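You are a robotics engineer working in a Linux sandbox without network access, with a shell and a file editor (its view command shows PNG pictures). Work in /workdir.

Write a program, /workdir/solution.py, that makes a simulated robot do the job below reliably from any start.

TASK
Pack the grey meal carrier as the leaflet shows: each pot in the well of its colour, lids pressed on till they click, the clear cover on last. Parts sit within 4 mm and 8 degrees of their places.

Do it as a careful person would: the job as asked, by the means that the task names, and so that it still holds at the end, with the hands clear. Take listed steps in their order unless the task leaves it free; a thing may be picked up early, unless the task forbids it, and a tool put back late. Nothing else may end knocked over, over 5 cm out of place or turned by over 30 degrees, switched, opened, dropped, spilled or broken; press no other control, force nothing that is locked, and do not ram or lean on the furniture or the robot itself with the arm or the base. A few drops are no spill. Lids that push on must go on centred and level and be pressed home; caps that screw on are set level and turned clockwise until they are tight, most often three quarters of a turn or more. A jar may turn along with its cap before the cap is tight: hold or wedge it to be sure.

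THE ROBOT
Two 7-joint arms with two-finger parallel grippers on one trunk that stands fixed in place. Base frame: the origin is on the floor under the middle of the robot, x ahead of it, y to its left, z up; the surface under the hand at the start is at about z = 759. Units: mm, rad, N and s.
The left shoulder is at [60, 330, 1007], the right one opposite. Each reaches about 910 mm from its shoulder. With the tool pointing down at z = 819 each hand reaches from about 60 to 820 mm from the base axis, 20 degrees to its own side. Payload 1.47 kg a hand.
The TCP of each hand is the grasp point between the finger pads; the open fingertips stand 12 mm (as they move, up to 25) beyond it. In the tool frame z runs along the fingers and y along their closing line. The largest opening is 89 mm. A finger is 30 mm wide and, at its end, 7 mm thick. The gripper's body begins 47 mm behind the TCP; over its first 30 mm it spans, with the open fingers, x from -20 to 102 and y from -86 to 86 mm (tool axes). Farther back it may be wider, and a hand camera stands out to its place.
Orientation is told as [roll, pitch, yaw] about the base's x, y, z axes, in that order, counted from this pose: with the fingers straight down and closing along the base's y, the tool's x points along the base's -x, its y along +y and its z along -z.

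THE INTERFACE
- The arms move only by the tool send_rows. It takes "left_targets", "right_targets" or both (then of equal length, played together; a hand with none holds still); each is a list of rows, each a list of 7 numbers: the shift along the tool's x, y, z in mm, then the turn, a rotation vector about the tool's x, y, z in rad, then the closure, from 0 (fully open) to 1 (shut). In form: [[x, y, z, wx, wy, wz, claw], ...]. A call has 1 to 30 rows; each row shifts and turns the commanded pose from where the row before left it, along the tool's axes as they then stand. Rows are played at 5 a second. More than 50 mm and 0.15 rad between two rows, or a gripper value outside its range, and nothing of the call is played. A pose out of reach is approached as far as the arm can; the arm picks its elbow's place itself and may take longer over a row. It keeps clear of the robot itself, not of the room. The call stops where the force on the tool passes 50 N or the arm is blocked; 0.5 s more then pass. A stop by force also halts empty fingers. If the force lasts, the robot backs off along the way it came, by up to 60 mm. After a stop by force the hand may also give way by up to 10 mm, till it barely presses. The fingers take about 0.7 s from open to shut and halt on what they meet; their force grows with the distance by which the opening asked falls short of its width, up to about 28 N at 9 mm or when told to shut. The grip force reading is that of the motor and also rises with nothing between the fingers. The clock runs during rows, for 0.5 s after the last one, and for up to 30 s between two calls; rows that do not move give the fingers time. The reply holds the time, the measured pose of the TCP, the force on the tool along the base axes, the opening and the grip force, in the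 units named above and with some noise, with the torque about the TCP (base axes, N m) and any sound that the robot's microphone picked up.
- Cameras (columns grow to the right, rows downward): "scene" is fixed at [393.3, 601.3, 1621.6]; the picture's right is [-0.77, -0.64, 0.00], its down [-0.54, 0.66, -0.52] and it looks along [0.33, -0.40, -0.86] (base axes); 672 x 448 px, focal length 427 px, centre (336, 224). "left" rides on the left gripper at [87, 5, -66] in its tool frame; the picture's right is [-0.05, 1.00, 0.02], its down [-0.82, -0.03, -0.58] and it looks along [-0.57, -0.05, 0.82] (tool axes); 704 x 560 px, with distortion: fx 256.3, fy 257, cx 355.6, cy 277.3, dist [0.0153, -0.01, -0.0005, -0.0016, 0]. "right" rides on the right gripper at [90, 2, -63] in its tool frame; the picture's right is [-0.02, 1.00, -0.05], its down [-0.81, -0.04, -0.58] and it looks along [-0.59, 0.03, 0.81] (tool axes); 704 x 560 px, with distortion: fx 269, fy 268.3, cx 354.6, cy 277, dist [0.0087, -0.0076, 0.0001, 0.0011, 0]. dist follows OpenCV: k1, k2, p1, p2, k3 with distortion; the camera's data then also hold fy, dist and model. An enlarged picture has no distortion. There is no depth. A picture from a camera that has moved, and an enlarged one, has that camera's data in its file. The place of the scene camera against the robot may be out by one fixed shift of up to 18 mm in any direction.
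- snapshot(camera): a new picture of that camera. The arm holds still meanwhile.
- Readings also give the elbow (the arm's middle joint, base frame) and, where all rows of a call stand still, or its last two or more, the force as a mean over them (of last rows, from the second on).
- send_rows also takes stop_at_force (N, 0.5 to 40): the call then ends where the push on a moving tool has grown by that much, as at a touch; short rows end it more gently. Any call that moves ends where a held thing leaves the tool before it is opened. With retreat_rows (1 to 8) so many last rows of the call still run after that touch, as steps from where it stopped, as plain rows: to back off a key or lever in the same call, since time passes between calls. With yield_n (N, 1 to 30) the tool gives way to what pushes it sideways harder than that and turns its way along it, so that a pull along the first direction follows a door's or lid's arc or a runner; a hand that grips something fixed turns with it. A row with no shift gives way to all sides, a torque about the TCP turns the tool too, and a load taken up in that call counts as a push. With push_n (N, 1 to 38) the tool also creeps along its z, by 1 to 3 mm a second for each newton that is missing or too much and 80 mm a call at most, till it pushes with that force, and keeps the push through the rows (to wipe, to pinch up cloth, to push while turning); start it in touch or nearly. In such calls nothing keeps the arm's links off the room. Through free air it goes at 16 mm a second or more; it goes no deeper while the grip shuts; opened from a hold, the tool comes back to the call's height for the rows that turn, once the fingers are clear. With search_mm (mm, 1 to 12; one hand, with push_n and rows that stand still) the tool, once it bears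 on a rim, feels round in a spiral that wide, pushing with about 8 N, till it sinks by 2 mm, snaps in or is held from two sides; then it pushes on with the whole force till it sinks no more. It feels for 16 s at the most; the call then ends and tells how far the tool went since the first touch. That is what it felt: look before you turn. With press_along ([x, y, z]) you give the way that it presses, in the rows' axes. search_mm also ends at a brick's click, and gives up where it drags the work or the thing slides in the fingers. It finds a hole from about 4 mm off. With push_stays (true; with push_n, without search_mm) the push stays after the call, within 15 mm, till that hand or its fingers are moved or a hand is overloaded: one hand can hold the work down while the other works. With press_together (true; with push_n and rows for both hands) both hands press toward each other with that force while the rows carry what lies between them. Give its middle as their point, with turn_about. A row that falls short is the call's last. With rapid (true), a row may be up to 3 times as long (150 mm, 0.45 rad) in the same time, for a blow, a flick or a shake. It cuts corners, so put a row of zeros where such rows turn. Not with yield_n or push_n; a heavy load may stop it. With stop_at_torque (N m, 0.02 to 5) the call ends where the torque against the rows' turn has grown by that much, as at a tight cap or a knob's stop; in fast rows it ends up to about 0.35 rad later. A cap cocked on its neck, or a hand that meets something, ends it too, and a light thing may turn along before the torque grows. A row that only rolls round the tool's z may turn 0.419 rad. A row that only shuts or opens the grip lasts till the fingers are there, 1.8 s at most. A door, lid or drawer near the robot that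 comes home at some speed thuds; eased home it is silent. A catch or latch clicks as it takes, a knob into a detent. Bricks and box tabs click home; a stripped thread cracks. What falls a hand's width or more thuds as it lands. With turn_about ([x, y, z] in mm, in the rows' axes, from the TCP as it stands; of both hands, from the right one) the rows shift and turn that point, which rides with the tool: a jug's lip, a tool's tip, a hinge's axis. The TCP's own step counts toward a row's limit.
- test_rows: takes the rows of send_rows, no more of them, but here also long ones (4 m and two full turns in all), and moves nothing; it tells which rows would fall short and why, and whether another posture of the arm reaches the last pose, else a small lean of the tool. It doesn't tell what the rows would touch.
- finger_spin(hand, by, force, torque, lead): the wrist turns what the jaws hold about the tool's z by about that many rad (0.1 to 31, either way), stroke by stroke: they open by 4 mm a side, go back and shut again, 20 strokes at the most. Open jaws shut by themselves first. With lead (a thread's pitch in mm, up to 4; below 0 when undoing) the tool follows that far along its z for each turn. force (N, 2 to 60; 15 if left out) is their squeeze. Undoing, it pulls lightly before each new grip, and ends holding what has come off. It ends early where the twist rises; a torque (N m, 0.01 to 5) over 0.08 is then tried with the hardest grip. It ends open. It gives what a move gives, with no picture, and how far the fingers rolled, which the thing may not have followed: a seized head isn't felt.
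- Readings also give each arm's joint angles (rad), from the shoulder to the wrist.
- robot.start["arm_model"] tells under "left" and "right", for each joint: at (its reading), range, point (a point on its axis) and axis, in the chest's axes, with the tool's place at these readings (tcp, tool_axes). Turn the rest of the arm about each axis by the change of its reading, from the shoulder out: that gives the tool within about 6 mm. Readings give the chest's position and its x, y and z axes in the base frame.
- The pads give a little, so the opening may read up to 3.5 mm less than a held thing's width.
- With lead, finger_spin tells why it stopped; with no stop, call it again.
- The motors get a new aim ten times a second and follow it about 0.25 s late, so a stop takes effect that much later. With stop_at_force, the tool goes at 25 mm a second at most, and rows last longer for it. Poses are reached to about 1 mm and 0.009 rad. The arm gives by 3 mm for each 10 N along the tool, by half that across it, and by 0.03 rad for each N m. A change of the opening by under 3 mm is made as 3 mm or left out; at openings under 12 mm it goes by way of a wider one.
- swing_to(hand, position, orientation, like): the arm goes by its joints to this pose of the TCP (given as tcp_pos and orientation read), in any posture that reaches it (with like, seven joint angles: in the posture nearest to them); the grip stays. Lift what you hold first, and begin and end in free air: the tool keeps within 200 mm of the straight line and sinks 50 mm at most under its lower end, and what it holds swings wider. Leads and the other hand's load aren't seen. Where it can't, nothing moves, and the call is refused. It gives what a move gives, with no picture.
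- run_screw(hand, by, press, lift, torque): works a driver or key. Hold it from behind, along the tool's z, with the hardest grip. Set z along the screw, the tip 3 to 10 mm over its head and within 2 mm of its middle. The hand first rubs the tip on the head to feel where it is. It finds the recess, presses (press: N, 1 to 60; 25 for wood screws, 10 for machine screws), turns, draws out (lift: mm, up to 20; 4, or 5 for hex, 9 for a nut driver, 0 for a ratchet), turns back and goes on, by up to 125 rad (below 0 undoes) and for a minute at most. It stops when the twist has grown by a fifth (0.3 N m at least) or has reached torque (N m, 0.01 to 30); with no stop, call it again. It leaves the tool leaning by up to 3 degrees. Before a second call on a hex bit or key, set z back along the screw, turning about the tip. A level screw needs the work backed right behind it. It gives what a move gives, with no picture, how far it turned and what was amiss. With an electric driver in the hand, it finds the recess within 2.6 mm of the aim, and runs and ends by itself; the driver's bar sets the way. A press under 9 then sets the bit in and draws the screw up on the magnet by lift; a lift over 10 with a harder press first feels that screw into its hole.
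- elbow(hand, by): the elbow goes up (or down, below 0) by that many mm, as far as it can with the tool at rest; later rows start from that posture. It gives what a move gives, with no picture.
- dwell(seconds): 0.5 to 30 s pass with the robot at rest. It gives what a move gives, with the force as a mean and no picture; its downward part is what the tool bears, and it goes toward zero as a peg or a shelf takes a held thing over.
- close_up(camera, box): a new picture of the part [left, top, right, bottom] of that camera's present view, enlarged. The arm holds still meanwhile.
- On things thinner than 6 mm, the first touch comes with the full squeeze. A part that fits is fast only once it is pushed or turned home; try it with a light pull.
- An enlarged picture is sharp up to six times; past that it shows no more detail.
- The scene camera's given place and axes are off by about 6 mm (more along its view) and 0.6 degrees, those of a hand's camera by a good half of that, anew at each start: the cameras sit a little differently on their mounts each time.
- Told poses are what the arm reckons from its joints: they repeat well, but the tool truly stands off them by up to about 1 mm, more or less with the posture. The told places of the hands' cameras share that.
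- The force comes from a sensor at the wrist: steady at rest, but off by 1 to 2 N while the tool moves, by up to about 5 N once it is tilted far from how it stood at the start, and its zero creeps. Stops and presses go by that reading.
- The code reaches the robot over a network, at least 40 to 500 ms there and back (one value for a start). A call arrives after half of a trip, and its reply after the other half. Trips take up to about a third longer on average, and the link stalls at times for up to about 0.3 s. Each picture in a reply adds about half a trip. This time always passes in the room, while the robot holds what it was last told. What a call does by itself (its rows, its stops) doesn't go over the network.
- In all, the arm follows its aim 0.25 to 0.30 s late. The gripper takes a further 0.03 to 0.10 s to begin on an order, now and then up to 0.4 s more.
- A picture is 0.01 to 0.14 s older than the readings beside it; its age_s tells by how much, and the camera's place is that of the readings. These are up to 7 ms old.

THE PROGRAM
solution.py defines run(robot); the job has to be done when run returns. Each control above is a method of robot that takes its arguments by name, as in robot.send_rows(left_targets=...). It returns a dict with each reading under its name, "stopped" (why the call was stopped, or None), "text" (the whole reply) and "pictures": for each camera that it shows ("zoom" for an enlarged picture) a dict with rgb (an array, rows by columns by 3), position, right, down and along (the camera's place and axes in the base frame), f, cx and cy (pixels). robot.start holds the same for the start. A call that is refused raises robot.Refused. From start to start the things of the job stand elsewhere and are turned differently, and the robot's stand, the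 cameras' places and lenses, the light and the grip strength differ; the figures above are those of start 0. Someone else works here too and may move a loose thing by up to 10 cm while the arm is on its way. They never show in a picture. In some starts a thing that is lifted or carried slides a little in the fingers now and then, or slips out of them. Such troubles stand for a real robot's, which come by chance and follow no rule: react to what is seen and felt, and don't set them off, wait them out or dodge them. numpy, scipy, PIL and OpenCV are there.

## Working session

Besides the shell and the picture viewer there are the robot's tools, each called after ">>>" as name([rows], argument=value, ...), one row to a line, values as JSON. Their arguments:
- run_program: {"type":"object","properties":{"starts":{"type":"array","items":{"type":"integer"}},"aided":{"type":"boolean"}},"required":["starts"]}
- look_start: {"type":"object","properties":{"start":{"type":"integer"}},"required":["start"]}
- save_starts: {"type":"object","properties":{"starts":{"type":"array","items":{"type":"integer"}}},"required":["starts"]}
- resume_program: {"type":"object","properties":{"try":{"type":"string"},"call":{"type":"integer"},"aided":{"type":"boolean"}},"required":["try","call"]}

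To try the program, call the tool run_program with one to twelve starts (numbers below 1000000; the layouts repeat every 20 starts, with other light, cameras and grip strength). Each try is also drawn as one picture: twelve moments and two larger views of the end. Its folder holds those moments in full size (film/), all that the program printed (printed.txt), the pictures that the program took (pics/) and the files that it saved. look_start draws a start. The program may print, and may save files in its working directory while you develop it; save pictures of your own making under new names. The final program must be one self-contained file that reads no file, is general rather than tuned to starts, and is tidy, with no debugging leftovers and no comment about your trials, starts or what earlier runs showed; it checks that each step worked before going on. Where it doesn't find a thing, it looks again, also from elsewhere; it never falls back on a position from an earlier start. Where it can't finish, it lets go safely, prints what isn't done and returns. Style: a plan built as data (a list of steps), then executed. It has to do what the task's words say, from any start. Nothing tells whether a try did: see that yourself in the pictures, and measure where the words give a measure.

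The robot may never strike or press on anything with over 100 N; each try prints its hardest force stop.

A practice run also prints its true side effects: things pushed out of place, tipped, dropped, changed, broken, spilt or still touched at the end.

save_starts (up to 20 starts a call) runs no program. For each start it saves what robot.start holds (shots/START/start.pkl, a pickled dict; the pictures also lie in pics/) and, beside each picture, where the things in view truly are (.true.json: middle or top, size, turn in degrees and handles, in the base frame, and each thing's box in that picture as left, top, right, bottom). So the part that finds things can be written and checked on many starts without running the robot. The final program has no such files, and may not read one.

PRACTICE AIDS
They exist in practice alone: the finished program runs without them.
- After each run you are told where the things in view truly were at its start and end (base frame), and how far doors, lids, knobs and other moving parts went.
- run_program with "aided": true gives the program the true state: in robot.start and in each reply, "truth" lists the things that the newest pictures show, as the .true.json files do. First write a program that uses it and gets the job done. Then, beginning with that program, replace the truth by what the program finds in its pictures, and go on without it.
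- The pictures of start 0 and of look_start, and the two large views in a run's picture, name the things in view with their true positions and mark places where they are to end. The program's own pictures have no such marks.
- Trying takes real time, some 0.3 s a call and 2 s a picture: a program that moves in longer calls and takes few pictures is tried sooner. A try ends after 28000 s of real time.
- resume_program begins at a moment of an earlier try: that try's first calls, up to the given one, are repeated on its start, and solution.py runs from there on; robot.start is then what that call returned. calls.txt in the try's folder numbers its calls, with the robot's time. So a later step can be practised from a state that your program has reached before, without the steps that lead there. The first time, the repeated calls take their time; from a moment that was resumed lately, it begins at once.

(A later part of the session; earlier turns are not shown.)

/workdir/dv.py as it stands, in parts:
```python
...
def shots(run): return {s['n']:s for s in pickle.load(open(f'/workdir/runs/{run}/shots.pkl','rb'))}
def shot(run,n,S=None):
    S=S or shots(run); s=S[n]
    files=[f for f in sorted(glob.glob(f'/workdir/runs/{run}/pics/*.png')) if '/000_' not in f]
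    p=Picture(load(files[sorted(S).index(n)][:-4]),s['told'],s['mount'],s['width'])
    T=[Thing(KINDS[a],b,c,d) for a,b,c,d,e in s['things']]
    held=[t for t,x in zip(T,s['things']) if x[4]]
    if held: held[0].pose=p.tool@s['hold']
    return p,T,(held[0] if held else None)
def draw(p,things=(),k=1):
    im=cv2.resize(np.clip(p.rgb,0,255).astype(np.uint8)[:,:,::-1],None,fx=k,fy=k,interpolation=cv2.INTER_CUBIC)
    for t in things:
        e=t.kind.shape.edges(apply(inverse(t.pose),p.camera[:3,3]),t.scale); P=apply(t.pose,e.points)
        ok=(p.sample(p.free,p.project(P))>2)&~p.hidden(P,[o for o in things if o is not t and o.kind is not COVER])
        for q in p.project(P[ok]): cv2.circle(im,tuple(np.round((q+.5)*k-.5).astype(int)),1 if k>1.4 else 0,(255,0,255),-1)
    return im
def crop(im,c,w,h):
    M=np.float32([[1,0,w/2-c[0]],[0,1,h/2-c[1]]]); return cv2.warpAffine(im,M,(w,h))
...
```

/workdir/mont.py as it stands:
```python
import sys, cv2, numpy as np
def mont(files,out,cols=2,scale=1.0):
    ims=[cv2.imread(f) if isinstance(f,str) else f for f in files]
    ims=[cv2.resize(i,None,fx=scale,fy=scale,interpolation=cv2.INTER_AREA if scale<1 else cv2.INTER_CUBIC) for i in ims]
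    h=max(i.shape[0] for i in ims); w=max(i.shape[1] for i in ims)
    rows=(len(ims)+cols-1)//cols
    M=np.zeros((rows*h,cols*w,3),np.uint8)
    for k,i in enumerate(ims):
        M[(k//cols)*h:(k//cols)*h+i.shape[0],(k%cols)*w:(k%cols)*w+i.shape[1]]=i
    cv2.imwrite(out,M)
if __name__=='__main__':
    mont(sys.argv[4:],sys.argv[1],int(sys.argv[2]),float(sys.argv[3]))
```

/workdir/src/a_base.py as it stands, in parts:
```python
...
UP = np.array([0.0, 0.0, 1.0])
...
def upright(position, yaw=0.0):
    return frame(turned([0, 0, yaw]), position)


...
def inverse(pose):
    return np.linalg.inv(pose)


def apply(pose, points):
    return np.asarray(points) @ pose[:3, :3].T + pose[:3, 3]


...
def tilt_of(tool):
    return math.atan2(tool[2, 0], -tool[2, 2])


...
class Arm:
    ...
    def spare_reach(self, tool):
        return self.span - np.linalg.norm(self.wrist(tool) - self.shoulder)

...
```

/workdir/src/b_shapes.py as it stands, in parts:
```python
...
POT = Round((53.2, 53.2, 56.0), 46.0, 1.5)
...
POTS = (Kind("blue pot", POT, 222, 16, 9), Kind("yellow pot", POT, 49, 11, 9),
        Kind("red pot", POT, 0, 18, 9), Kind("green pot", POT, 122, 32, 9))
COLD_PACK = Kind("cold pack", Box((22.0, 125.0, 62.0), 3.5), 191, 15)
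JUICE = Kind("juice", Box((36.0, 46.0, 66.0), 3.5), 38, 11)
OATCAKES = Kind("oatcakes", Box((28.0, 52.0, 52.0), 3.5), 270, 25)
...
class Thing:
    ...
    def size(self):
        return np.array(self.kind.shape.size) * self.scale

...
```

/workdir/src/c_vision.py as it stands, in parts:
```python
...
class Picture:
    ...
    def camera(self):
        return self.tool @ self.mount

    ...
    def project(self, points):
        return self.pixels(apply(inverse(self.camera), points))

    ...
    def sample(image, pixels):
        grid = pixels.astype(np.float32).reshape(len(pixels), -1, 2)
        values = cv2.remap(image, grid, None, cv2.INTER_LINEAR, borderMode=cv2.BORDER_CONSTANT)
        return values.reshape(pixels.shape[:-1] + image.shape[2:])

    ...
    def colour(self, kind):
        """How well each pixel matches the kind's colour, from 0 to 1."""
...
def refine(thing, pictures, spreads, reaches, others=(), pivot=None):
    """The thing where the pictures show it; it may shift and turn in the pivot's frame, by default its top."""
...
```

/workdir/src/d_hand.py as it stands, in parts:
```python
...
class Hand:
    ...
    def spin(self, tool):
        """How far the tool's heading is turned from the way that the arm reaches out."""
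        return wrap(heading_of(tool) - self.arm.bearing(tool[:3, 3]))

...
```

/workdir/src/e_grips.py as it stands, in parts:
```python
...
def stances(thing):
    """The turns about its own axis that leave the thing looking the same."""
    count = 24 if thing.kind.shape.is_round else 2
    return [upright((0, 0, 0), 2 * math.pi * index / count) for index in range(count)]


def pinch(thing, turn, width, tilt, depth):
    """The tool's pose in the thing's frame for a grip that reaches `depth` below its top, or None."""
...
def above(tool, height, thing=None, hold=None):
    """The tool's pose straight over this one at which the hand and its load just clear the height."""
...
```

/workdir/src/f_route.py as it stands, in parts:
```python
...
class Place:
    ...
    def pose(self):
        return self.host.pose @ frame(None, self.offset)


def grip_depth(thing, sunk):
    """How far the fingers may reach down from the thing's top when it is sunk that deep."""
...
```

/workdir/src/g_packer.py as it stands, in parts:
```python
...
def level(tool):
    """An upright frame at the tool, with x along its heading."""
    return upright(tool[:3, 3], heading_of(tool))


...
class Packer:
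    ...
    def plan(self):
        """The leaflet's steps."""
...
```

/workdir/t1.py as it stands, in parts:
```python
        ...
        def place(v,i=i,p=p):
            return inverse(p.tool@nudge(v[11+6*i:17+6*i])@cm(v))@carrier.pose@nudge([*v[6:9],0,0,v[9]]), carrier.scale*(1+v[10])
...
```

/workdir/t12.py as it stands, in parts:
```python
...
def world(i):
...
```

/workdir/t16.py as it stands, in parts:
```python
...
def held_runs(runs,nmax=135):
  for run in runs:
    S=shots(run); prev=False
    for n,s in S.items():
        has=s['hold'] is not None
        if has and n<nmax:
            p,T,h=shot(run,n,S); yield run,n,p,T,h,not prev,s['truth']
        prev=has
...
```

>>> run_program(starts=[1,13,18,19,7,8,11,9], aided=true)

```text
start 1: the program ran to its end; ended at 839 s after 351 calls; force stops 0; side effects: none; picture: runs/014_start1/film.png
truly, at the start (base frame, mm): meal carrier middle [713.0, 114.0, 776.0], turned -96.0 degrees; portion pot middle [526.0, 12.0, 785.0], turned -91.0 degrees; portion pot middle [534.0, 86.0, 785.0], turned -107.0 degrees; portion pot middle [694.0, -148.0, 785.0], turned -91.0 degrees; portion pot middle [692.0, -256.0, 785.0], turned -94.0 degrees; cold pack middle [585.0, 197.0, 788.0], turned 3.0 degrees; apple juice brick middle [913.0, -164.0, 790.0], turned 58.0 degrees; oatcake packet middle [863.0, -104.0, 783.0], turned -137.0 degrees; carrier cover middle [699.0, 380.0, 795.0], turned -10.0 degrees; portion lid middle [573.0, -74.0, 762.0], turned -65.0 degrees; portion lid middle [547.0, -229.0, 762.0], turned -119.0 degrees; portion lid middle [664.0, -83.0, 762.0], turned -76.0 degrees; portion lid middle [625.0, -208.0, 762.0], turned -110.0 degrees
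truly, at the end (base frame, mm): meal carrier middle [714.0, 114.0, 776.0], turned -96.0 degrees; portion pot middle [765.0, 208.0, 797.0], turned -37.0 degrees; portion pot middle [756.0, 127.0, 797.0], turned -141.0 degrees; portion pot middle [683.0, 216.0, 797.0], turned -117.0 degrees; portion pot middle [677.0, 137.0, 797.0], turned -40.0 degrees; cold pack middle [710.0, 67.0, 800.0], turned 84.0 degrees; apple juice brick middle [790.0, -73.0, 795.0], turned 16.0 degrees; oatcake packet middle [541.0, 35.0, 783.0], turned 179.0 degrees; carrier cover middle [699.0, 380.0, 795.0], turned -10.0 degrees; portion lid middle [756.0, 127.0, 823.0], turned -41.0 degrees; portion lid middle [765.0, 208.0, 823.0], turned -108.0 degrees; portion lid middle [683.0, 216.0, 823.0], turned 25.0 degrees; portion lid middle [677.0, 137.0, 823.0], turned -85.0 degrees
Stopped because the juice could not be taken up. Not done: juice into the carrier; oatcakes into the carrier; cover onto the carrier.

start 13: the program ran to its end; ended at 496 s after 283 calls; force stops 0; side effects: none; picture: runs/014_start13/film.png
truly, at the start (base frame, mm): meal carrier middle [732.0, 134.0, 786.0], turned -98.0 degrees; portion pot middle [809.0, -91.0, 795.0], turned -85.0 degrees; portion pot middle [932.0, -210.0, 795.0], turned -107.0 degrees; portion pot middle [688.0, -209.0, 795.0], turned -112.0 degrees; portion pot middle [551.0, 15.0, 795.0], turned -91.0 degrees; cold pack middle [603.0, 220.0, 798.0], turned -7.0 degrees; apple juice brick middle [593.0, 94.0, 799.0], turned -16.0 degrees; oatcake packet middle [747.0, -60.0, 793.0], turned -119.0 degrees; carrier cover middle [715.0, 410.0, 804.0], turned 9.0 degrees; portion lid middle [588.0,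 -96.0, 773.0], turned -74.0 degrees; portion lid middle [554.0, -184.0, 773.0], turned -98.0 degrees; portion lid middle [668.0, -118.0, 773.0], turned -59.0 degrees; portion lid middle [633.0, -166.0, 773.0], turned -97.0 degrees
truly, at the end (base frame, mm): meal carrier middle [733.0, 134.0, 786.0], turned -98.0 degrees; portion pot middle [784.0, 219.0, 806.0], turned -19.0 degrees; portion pot middle [773.0, 144.0, 806.0], turned -101.0 degrees; portion pot middle [710.0, 229.0, 806.0], turned -106.0 degrees; portion pot middle [699.0, 155.0, 806.0], turned -128.0 degrees; cold pack middle [727.0, 90.0, 809.0], turned 82.0 degrees; apple juice brick middle [752.0, 34.0, 811.0], turned 82.0 degrees; oatcake packet middle [688.0, 44.0, 804.0], turned -98.0 degrees; carrier cover middle [715.0, 410.0, 804.0], turned 9.0 degrees; portion lid middle [710.0, 229.0, 830.0], turned -85.0 degrees; portion lid middle [699.0, 155.0, 830.0], turned -75.0 degrees; portion lid middle [773.0, 144.0, 830.0], turned -86.0 degrees; portion lid middle [784.0, 219.0, 830.0], turned -17.0 degrees
Stopped because no hand can get at the cover. Not done: cover onto the carrier.

start 18: the program ran to its end; ended at 552 s after 292 calls; force stops 0; side effects: none; picture: runs/014_start18/film.png
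truly, at the start (base frame, mm): meal carrier middle [711.0, 112.0, 785.0], turned -94.0 degrees; portion pot middle [537.0, 19.0, 794.0], turned -109.0 degrees; portion pot middle [743.0, -122.0, 794.0], turned -53.0 degrees; portion pot middle [864.0, -246.0, 794.0], turned -93.0 degrees; portion pot middle [688.0, -227.0, 794.0], turned -61.0 degrees; cold pack middle [591.0, 189.0, 797.0], turned 6.0 degrees; apple juice brick middle [556.0, 103.0, 798.0], turned 9.0 degrees; oatcake packet middle [871.0, -124.0, 792.0], turned 147.0 degrees; carrier cover middle [704.0, 435.0, 803.0], turned -11.0 degrees; portion lid middle [578.0, -73.0, 772.0], turned -91.0 degrees; portion lid middle [565.0, -218.0, 772.0], turned -102.0 degrees; portion lid middle [664.0, -86.0, 772.0], turned -92.0 degrees; portion lid middle [639.0, -178.0, 772.0], turned -86.0 degrees
truly, at the end (base frame, mm): meal carrier middle [713.0, 112.0, 785.0], turned -93.0 degrees; portion pot middle [759.0, 204.0, 805.0], turned -67.0 degrees; portion pot middle [754.0, 127.0, 805.0], turned -42.0 degrees; portion pot middle [681.0, 209.0, 805.0], turned -67.0 degrees; portion pot middle [676.0, 133.0, 805.0], turned -20.0 degrees; cold pack middle [712.0, 68.0, 808.0], turned 87.0 degrees; apple juice brick middle [743.0, 11.0, 810.0], turned 87.0 degrees; oatcake packet middle [674.0, 14.0, 803.0], turned 87.0 degrees; carrier cover middle [714.0, 112.0, 832.0], turned -94.0 degrees; portion lid middle [676.0, 132.0, 831.0], turned -94.0 degrees; portion lid middle [759.0, 204.0, 831.0], turned -45.0 degrees; portion lid middle [681.0, 209.0, 831.0], turned -95.0 degrees; portion lid middle [754.0, 127.0, 831.0], turned -89.0 degrees

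start 19: the program ran to its end; ended at 523 s after 298 calls; force stops 0; side effects: none; picture: runs/014_start19/film.png
truly, at the start (base frame, mm): meal carrier middle [725.0, 150.0, 772.0], turned -89.0 degrees; portion pot middle [867.0, -104.0, 781.0], turned -107.0 degrees; portion pot middle [724.0, -68.0, 781.0], turned -85.0 degrees; portion pot middle [700.0, -203.0, 781.0], turned -83.0 degrees; portion pot middle [874.0, -201.0, 781.0], turned -124.0 degrees; cold pack middle [555.0, 239.0, 784.0], turned -11.0 degrees; apple juice brick middle [599.0, 130.0, 786.0], turned -11.0 degrees; oatcake packet middle [544.0, 29.0, 779.0], turned -13.0 degrees; carrier cover middle [704.0, 431.0, 791.0], turned 8.0 degrees; portion lid middle [583.0, -45.0, 758.0], turned -96.0 degrees; portion lid middle [566.0, -151.0, 758.0], turned -99.0 degrees; portion lid middle [776.0, -28.0, 758.0], turned -93.0 degrees; portion lid middle [667.0, -117.0, 758.0], turned -71.0 degrees
truly, at the end (base frame, mm): meal carrier middle [726.0, 150.0, 772.0], turned -89.0 degrees; portion pot middle [765.0, 248.0, 793.0], turned -30.0 degrees; portion pot middle [766.0, 168.0, 793.0], turned -113.0 degrees; portion pot middle [686.0, 244.0, 793.0], turned -54.0 degrees; portion pot middle [685.0, 167.0, 793.0], turned -77.0 degrees; cold pack middle [728.0, 104.0, 796.0], turned 91.0 degrees; apple juice brick middle [764.0, 49.0, 798.0], turned -89.0 degrees; oatcake packet middle [693.0, 47.0, 791.0], turned 92.0 degrees; carrier cover middle [727.0, 150.0, 820.0], turned -89.0 degrees; portion lid middle [766.0, 168.0, 819.0], turned -64.0 degrees; portion lid middle [686.0, 244.0, 819.0], turned -54.0 degrees; portion lid middle [685.0, 167.0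, 819.0], turned -136.0 degrees; portion lid middle [765.0, 248.0, 819.0], turned -39.0 degrees

start 7: the program ran to its end; ended at 486 s after 277 calls; force stops 0; side effects: none; picture: runs/014_start7/film.png
truly, at the start (base frame, mm): meal carrier middle [712.0, 171.0, 776.0], turned -109.0 degrees; portion pot middle [870.0, -174.0, 784.0], turned -109.0 degrees; portion pot middle [535.0, 144.0, 784.0], turned -109.0 degrees; portion pot middle [543.0, 7.0, 784.0], turned -78.0 degrees; portion pot middle [866.0, -81.0, 784.0], turned -139.0 degrees; cold pack middle [591.0, 237.0, 787.0], turned -11.0 degrees; apple juice brick middle [715.0, -86.0, 789.0], turned -15.0 degrees; oatcake packet middle [733.0, -237.0, 782.0], turned -41.0 degrees; carrier cover middle [708.0, 457.0, 793.0], turned -7.0 degrees; portion lid middle [560.0, -69.0, 763.0], turned -73.0 degrees; portion lid middle [550.0, -139.0, 763.0], turned -109.0 degrees; portion lid middle [652.0, -82.0, 763.0], turned -105.0 degrees; portion lid middle [639.0, -166.0, 763.0], turned -81.0 degrees
truly, at the end (base frame, mm): meal carrier middle [712.0, 167.0, 775.0], turned -109.0 degrees; portion pot middle [778.0, 242.0, 795.0], turned -24.0 degrees; portion pot middle [754.0, 171.0, 795.0], turned -54.0 degrees; portion pot middle [709.0, 267.0, 795.0], turned -52.0 degrees; portion pot middle [682.0, 196.0, 795.0], turned -99.0 degrees; cold pack middle [699.0, 127.0, 798.0], turned -109.0 degrees; apple juice brick middle [714.0, 65.0, 800.0], turned 70.0 degrees; oatcake packet middle [649.0, 86.0, 793.0], turned -109.0 degrees; carrier cover middle [713.0, 168.0, 821.0], turned 70.0 degrees; portion lid middle [709.0, 267.0, 820.0], turned -50.0 degrees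; portion lid middle [754.0, 171.0, 820.0], turned -69.0 degrees; portion lid middle [778.0, 242.0, 820.0], turned -51.0 degrees; portion lid middle [682.0, 196.0, 820.0], turned -28.0 degrees

start 8: the program ran to its end; ended at 85 s after 35 calls; force stops 0; side effects: none; picture: runs/014_start8/film.png
truly, at the start (base frame, mm): meal carrier middle [665.0, 272.0, 774.0], turned -88.0 degrees; portion pot middle [711.0, -100.0, 782.0], turned -68.0 degrees; portion pot middle [720.0, 29.0, 782.0], turned -73.0 degrees; portion pot middle [518.0, 183.0, 782.0], turned -75.0 degrees; portion pot middle [528.0, 107.0, 782.0], turned -90.0 degrees; cold pack middle [537.0, 330.0, 785.0], turned 8.0 degrees; apple juice brick middle [870.0, -41.0, 787.0], turned 98.0 degrees; oatcake packet middle [842.0, 103.0, 781.0], turned 72.0 degrees; carrier cover middle [593.0, 552.0, 792.0], turned 12.0 degrees; portion lid middle [575.0, 29.0, 761.0], turned -75.0 degrees; portion lid middle [536.0, -87.0, 761.0], turned -83.0 degrees; portion lid middle [650.0, 25.0, 761.0], turned -83.0 degrees; portion lid middle [643.0, -53.0, 761.0], turned -92.0 degrees
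truly, at the end (base frame, mm): meal carrier middle [666.0, 272.0, 774.0], turned -88.0 degrees; portion pot middle [711.0, -100.0, 782.0], turned -68.0 degrees; portion pot middle [720.0, 29.0, 782.0], turned -73.0 degrees; portion pot middle [518.0, 183.0, 782.0], turned -75.0 degrees; portion pot middle [528.0, 107.0, 782.0], turned -90.0 degrees; cold pack middle [560.0, 324.0, 784.0], turned 2.0 degrees; apple juice brick middle [870.0, -41.0, 787.0], turned 98.0 degrees; oatcake packet middle [842.0, 103.0, 781.0], turned 72.0 degrees; carrier cover middle [593.0, 552.0, 792.0], turned 12.0 degrees; portion lid middle [575.0, 29.0, 761.0], turned -75.0 degrees; portion lid middle [536.0, -87.0, 761.0], turned -83.0 degrees; portion lid middle [650.0, 25.0, 761.0], turned -83.0 degrees; portion lid middle [643.0, -53.0, 761.0], turned -92.0 degrees
Stopped because no hand can get at the cold pack. Not done: cold pack into the carrier; yellow pot into its well; blue pot into its well; green pot into its well; red pot into its well; lid onto the yellow pot; lid onto the blue pot; lid onto the green pot; lid onto the red pot; juice into the carrier; oatcakes into the carrier; cover onto the carrier.

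start 11: the program ran to its end; ended at 501 s after 271 calls; force stops 0; side effects: none; picture: runs/014_start11/film.png
truly, at the start (base frame, mm): meal carrier middle [716.0, 124.0, 787.0], turned -97.0 degrees; portion pot middle [911.0, -159.0, 796.0], turned -113.0 degrees; portion pot middle [724.0, -187.0, 796.0], turned -116.0 degrees; portion pot middle [708.0, -97.0, 796.0], turned -107.0 degrees; portion pot middle [806.0, -65.0, 796.0], turned -89.0 degrees; cold pack middle [587.0, 235.0, 798.0], turned -17.0 degrees; apple juice brick middle [581.0, 83.0, 800.0], turned -12.0 degrees; oatcake packet middle [527.0, 27.0, 794.0], turned 6.0 degrees; carrier cover middle [729.0, 415.0, 805.0], turned -10.0 degrees; portion lid middle [558.0, -85.0, 774.0], turned -105.0 degrees; portion lid middle [545.0, -235.0, 774.0], turned -138.0 degrees; portion lid middle [636.0, -76.0, 774.0], turned -82.0 degrees; portion lid middle [620.0, -171.0, 774.0], turned -79.0 degrees
truly, at the end (base frame, mm): meal carrier middle [717.0, 123.0, 787.0], turned -97.0 degrees; portion pot middle [766.0, 210.0, 807.0], turned -152.0 degrees; portion pot middle [757.0, 134.0, 807.0], turned -136.0 degrees; portion pot middle [691.0, 222.0, 807.0], turned -84.0 degrees; portion pot middle [680.0, 146.0, 807.0], turned -36.0 degrees; cold pack middle [712.0, 79.0, 810.0], turned -98.0 degrees; apple juice brick middle [738.0, 20.0, 812.0], turned 82.0 degrees; oatcake packet middle [669.0, 30.0, 805.0], turned 83.0 degrees; carrier cover middle [717.0, 123.0, 834.0], turned -98.0 degrees; portion lid middle [757.0, 134.0, 832.0], turned -85.0 degrees; portion lid middle [691.0, 222.0, 832.0], turned -101.0 degrees; portion lid middle [766.0, 210.0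, 832.0], turned -32.0 degrees; portion lid middle [680.0, 146.0, 832.0], turned -86.0 degrees

start 9: the program ran to its end; ended at 498 s after 280 calls; force stops 0; side effects: none; picture: runs/014_start9/film.png
truly, at the start (base frame, mm): meal carrier middle [707.0, 133.0, 770.0], turned -100.0 degrees; portion pot middle [553.0, -7.0, 779.0], turned -110.0 degrees; portion pot middle [711.0, -92.0, 779.0], turned -100.0 degrees; portion pot middle [689.0, -262.0, 779.0], turned -118.0 degrees; portion pot middle [766.0, -200.0, 779.0], turned -99.0 degrees; cold pack middle [554.0, 197.0, 781.0], turned 14.0 degrees; apple juice brick middle [855.0, -122.0, 783.0], turned 169.0 degrees; oatcake packet middle [571.0, 60.0, 777.0], turned -4.0 degrees; carrier cover middle [716.0, 405.0, 788.0], turned -11.0 degrees; portion lid middle [545.0, -118.0, 757.0], turned -62.0 degrees; portion lid middle [507.0, -225.0, 757.0], turned -95.0 degrees; portion lid middle [622.0, -107.0, 757.0], turned -93.0 degrees; portion lid middle [640.0, -202.0, 757.0], turned -80.0 degrees
truly, at the end (base frame, mm): meal carrier middle [709.0, 133.0, 770.0], turned -100.0 degrees; portion pot middle [763.0, 219.0, 790.0], turned -45.0 degrees; portion pot middle [751.0, 143.0, 790.0], turned -141.0 degrees; portion pot middle [687.0, 232.0, 790.0], turned -52.0 degrees; portion pot middle [675.0, 157.0, 790.0], turned -63.0 degrees; cold pack middle [702.0, 89.0, 793.0], turned 80.0 degrees; apple juice brick middle [726.0, 32.0, 795.0], turned -100.0 degrees; oatcake packet middle [659.0, 41.0, 788.0], turned 81.0 degrees; carrier cover middle [710.0, 133.0, 817.0], turned -100.0 degrees; portion lid middle [687.0, 232.0, 815.0], turned -44.0 degrees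; portion lid middle [763.0, 219.0, 815.0], turned -60.0 degrees; portion lid middle [751.0, 143.0, 815.0], turned -118.0 degrees; portion lid middle [675.0, 157.0, 815.0], turned -102.0 degrees
```

```bash
cd /workdir && sed -n '/===== juice/,$p' runs/014_start1/log.txt | cut -c1-190 | head -42; echo ---8; sed -n '/===== cold/,$p' runs/014_start8/log.txt | cut -c1-190 | head -20; echo ---13; sed -n '/===== cover/,$p' runs/014_start13/log.txt | cut -c1-190 | head -4; for s in 13 18 19 7 11 9; do echo "--- $s"; grep -E "TROUBLE|JAM|SLIP|MOVED|CLICK False|ASIDE" runs/014_start$s/log.txt | uniq | cut -c1-170; done
```

```text
===== juice into the carrier
route juice [] []
ASIDE oatcakes ('right', np.float64(108.56756159575247), array([540.,  35.]))
#189 review oatcakes 0.97 73.13 [-0.5 -0.5 0.1] <-0.4 -0.3 0.1 y-0.6 t0>
#193 grip 56.65 58.10 17.00 1.00 57.14 [0.2 0.1 0.0] <-0.2 -0.2 0.1 y-0.0 t0>
#196 hold 0.98 57.18  [0.2 -0.1 -0.3] -0.49 <-0.7 0.2 0.0 y0.3 t0> <-0.7 0.2 -0.3 y0.4 t0>
   #199 send_rows 420.10 ['stopped in row 7 (right hand): touch']
down -0.34 [0.8 -0.1 0.5]
route juice [('right', 50, 116), ('left', 15, 16)] [array([555., 125.]), array([739.,   7.])]
#203 review juice 1.00 72.00 [-0.5 -0.8 0.0] <-0.9 -0.3 -0.2 y0.9 t0>
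#207 grip 55.59 58.10 21.90 0.98 61.00 [0.7 -0.8 0.2] <-0.2 -0.0 0.0 y0.0 t0>
   #209 send_rows 444.40 ['stopped in row 6 (right hand): the held thing left the tool; the commanded pose is now the measured one']
TROUBLE the juice slipped from the fingers
#210 SLIP [777.5 -55.8 89.9] [912.8 -165.0] {'name': 'apple juice brick', 'centre': [788.0, -64.0, 796.0], 'size': [36.0, 46.0, 66.0], 'yaw': 15.0, 'tilt': 45, 'foot_top_z': [757.0, 836.0]}
#213 {'name': 'apple juice brick', 'centre': [788.0, -64.0, 796.0], 'size': [36.0, 46.0, 66.0], 'yaw': 15.0, 'tilt': 45, 'foot_top_z': [757.0, 836.0]}
route juice [('right', 30, 51)] [array([739.,   7.])]
#215 review juice 0.22 61.31 [-0.2 0.3 -0.0] <-10.7 8.5 -5.6 y51.4 t45>
search juice 0.39 0.34 74.88 True [788.6 -72.5 757.4]
search juice 0.39 0.48 58.06 False [783.5 -47.4 757.4]
search juice 0.11 0.28 56.83 True [856.5 89.7 757.4]
#217 search juice 0.47 0.58 72.20 True [791.6 -82.1 757.4]
route juice [('right', 30, 56)] [array([739.,   7.])]
#219 review juice 0.64 72.74 [-0.7 5.0 0.0] <2.9 -13.1 -5.6 y-2.3 t45>
   #221 send_rows 467.30 ['stopped in row 10 (right hand): touch']
TROUBLE the fingers met something on their way down to the juice
route juice [('right', 20, 30), ('left', 15, 17)] [array([555., 125.]), array([739.,   7.])]
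#224 review juice 0.45 70.69 [2.1 -0.5 0.0] <3.0 -4.6 -4.6 y0.1 t55>
search juice 0.40 0.36 72.86 True [797.5 -82.8 757.4]
search juice 0.26 0.36 73.68 True [782.4 -59.2 757.4]
search juice 0.15 0.23 71.20 True [887.1 26.2 757.4]
#226 search juice 0.47 0.52 72.95 True [793.0 -90.9 757.4]
search juice 0.37 0.67 74.21 True [787.5 -65.2 757.4]
route juice [('right', 25, 69), ('left', 15, 17)] [array([555., 125.]), array([739.,   7.])]
#228 review juice 0.46 71.49 [-5.1 5.9 -0.0] <-7.6 13.7 -4.6 y5.5 t55>
search juice 0.48 0.42 74.01 True [793.8 -77.7 757.4]
search juice 0.34 0.31 59.88 True [787.2 -56.1 757.4]
search juice 0.11 0.16 57.80 True [810.0 -99.4 757.4]
#230 search juice 0.47 0.46 72.96 True [793.0 -91.9 757.4]
search juice 0.39 0.67 74.27 True [787.4 -65.4 757.4]
route juice [('right', 25, 68), ('left', 15, 17)] [array([555., 125.]), array([739.,   7.])]
#232 review juice 0.44 71.43 [-5.1 5.5 -0.0] <-7.7 13.2 -4.6 y5.8 t55>
search juice 0.49 0.40 73.96 True [793.4 -78.0 757.4]
---8
===== cold pack into the carrier
route cold pack [('left', 0, 8)] [array([668., 228.])]
#21 review cold pack 0.87 73.55 [0.1 0.2 0.1] <-0.2 0.1 0.7 y-0.2 t0>
#25 grip 21.19 21.30 16.00 0.92 51.00 [0.1 0.1 0.1] <-0.1 0.1 0.8 y-0.1 t0>
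   #26 send_rows 69.90 ['stopped in row 4 (left hand): the held thing left the tool; the commanded pose is now the measured one']
TROUBLE the cold pack slipped from the fingers
#27 SLIP [537.0 330.2 87.3] [536.9 330.1] {'name': 'cold pack', 'centre': [560.0, 324.0, 784.0], 'size': [21.0, 120.0, 60.0], 'yaw': 2.0, 'tilt': 45, 'foot_top_z': [755.0, 813.0]}
#30 {'name': 'cold pack', 'centre': [560.0, 324.0, 784.0], 'size': [21.0, 120.0, 60.0], 'yaw': 2.0, 'tilt': 45, 'foot_top_z': [755.0, 813.0]}
route cold pack [('left', 0, 8)] [array([668., 228.])]
#32 review cold pack 0.44 73.77 [7.2 -6.6 -0.0] <-15.8 -0.4 1.5 y1.7 t45>
search cold pack 0.35 0.40 71.57 False [574.7 319.2 755.6]
search cold pack 0.30 0.09 63.90 True [544.7 314.7 755.6]
search cold pack 0.27 0.21 76.37 False [573.8 281.7 755.6]
#34 search cold pack 0.53 0.65 34.27 False [581.3 326.7 755.6]
search cold pack 0.44 0.58 51.91 True [551.5 322.9 755.6]
route cold pack [] []
TROUBLE no hand can get at the cold pack
route cold pack [] []
TROUBLE no hand can get at the cold pack
route cold pack [] []
---13
===== cover onto the carrier
route cover [] []
TROUBLE no hand can get at the cover
route cover [] []
--- 13
JAM
TROUBLE no hand can get at the cover
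--- 18
JAM
--- 19
TROUBLE the juice slipped from the fingers
#241 SLIP [599.2 129.4 89.5] [599.1 129.4] {'name': 'apple juice brick', 'centre': [595.0, 147.0, 786.0], 'size': [36.0, 45.0, 65.0], 'yaw': -15.0, 'tilt': 0, 'foot_top_z
MOVED juice 0.63 70.61 <-2.6 -11.6 1.2 y0.4 t0>
MOVED juice 1.00 71.06 <0.7 -0.7 1.3 y0.1 t0>
--- 7
JAM
--- 11
--- 9
TROUBLE the lid slipped from the fingers
#197 SLIP [650.6 -85.9 87.6] [639.4 -200.7] {'name': 'portion lid', 'centre': [655.0, -142.0, 757.0], 'size': [57.0, 57.0, 10.0], 'yaw': -92.0, 'tilt': 0, 'foot_top_z': [
MOVED lid 0.08 71.52 <0.7 -0.0 0.2 t0>
```

```bash
cd /workdir && export OMP_NUM_THREADS=1 && python - <<'E'
from dv import *
ims=[]
for run,n in (('014_start1',207),('014_start1',215),('014_start1',224),('014_start8',27),('014_start8',34),('014_start19',241)):
    p,T,h=shot(run,n); ims.append(crop(draw(p,[],1.2),np.array([352,250])*1.2,530,480))
mont(ims,'tmp/a.png',3,1)
E
```

```text
(no output)
```

View /workdir/tmp/a.png

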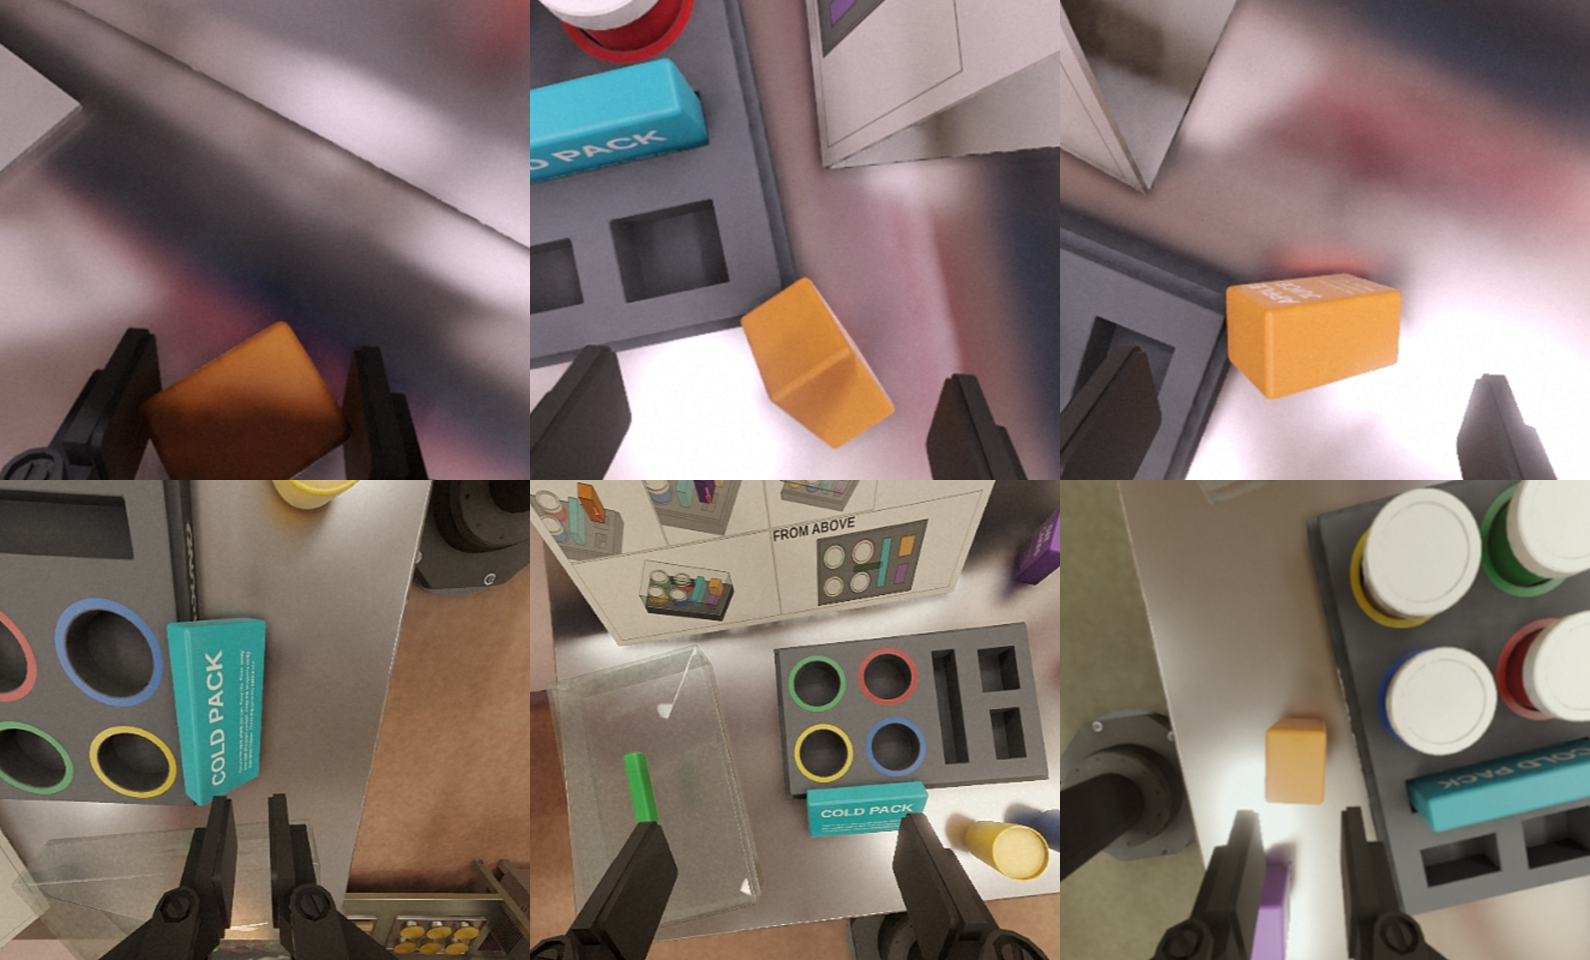

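```bash
cd /workdir && export OMP_NUM_THREADS=1 && python - <<'E'
from t12 import *
out=[]
for i in range(40):
    P=world(i); st=P.plan()[-1]; c=st.thing; h=P.hands[0]; best=-99
    for tilt in (0,5,10,15,20):
        g=pinch(c,0,16*c.scale,math.radians(tilt),grip_depth(c,0))
        if g is None: continue
        for s in stances(c):
            tool=st.place.pose@s@g
            if abs(h.spin(tool))<2: best=max(best,min(h.arm.spare_reach(tool),h.arm.spare_reach(above(tool,P.floor+78*c.scale+14,c,inverse(g)))))
    out.append(round(best))
print(out, h.arm.span,h.arm.wrist_back,h.arm.wrist_aside,h.arm.limits.T)
E
cat > t20.py <<'E'
from t16 import *
rows=[]
for run,n,p,T,h,first,truth in held_runs([f'014_start{i}' for i in (1,13,18,19,7,11,9)],999):
    if h.kind not in POTS or first or tilt_of(p.tool)>.3: continue
    x=min([x for x in truth if x['name']=='portion pot'],key=lambda x:np.linalg.norm(h.position+28*UP-x['centre']))
    if x['tilt']>0 or (rows and rows[-1][0]==(run,h.kind)): continue
    base=upright([*x['centre'][:2],x['centre'][2]-28*h.scale]); res=[]
    for foot in (42,43,44,45,46,47):
        k=replace(h.kind,shape=replace(POT,foot=foot))
        t,r=refine(Thing(k,base,h.scale),[p],(1.5,1,1.5,.003,.003,0),(8,5,3,2,2),pivot=level(p.tool)); res.append((r.agreeing,*r.values[[0,2]]))
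    rows.append(((run,h.kind),res))
A=np.array([r[1] for r in rows]); print(len(A)); print(A.mean(0).T); print(A.std(0).T)
E
python t20.py
```

```text
[77, 30, 69, 65, 54, 79, 38, 35, 100, 35, 73, 25, 30, 9, 39, 43, 14, 72, 33, 36, 77, 30, 69, 65, 55, 79, 38, 35, 100, 35, 73, 25, 30, 9, 39, 43, 14, 73, 33, 36] 648.8761419495784 246.83047380634457 76.00169208994878 [[-2.99 -1.96 -2.99  0.01 -2.99 -1.6  -2.99]
 [ 2.99  2.    2.99  3.1   2.99  3.05  2.99]]
15
[[ 0.79  0.77  0.81  0.9   0.93  0.9 ]
 [ 1.58  0.92  0.54  0.1  -0.53 -1.  ]
 [ 0.34 -0.02 -0.14 -0.39 -0.96 -1.32]]
[[0.1  0.13 0.11 0.08 0.05 0.08]
 [1.01 0.87 0.52 0.45 0.56 0.56]
 [0.74 0.73 0.65 0.49 0.5  0.5 ]]
```

```bash
cd /workdir && export OMP_NUM_THREADS=1 && cp -r src src_v14 && python - <<'E'
from dv import *
ims=[]
for run in ('014_start19','014_start9','014_start7'):
  S=shots(run); first=[n for n in S if len(S[n]['things'])==13][0]; _,T,_=shot(run,first,S)
  for kind in (COLD_PACK,JUICE,OATCAKES):
    t=[t for t in T if t.kind is kind][0]; row=[]
    for axis,sign in ((0,1),(0,-1),(1,1),(1,-1)):
        best=None
        for n in [n for n in S if first<=n<(24 if kind is COLD_PACK else 150)]+[n for n in S if n<first]:
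            if S[n]['hold'] is not None: continue
            p=globals().setdefault('C',{}).get((run,n)) or C.setdefault((run,n),shot(run,n,S)[0])
            u,v=np.meshgrid(np.linspace(-.5,.5,int(t.size[1-axis]*1.6)),np.linspace(1,0,100)); P=np.zeros((*u.shape,3)); P[...,axis]=sign*.5; P[...,1-axis]=u*sign*(1-2*axis); P[...,2]=v
            px=p.project(apply(t.pose,P*t.size)); e=apply(inverse(t.pose),p.camera[:3,3]); sc=(e[axis]*sign-t.size[axis]/2)/np.linalg.norm(e)**3*(p.sample(p.free,px)>0).all()*p.sample(p.colour(kind),px).mean()
            if best is None or sc>best[0]: best=sc,p.sample(p.rgb,px)*(sc>0)
        row.append(np.pad(best[1],((0,4),(0,4),(0,0))))
    ims.append(np.hstack(row))
W=1400; im=np.vstack([np.pad(np.hstack(ims[i:i+3]),((0,0),(0,W),(0,0)))[:,:1100] for i in (0,3,6)])
cv2.imwrite('tmp/a.png',cv2.resize(im[:,:,::-1].astype(np.uint8),None,fx=1.3,fy=1.3))
E
```

```text
(no output)
```

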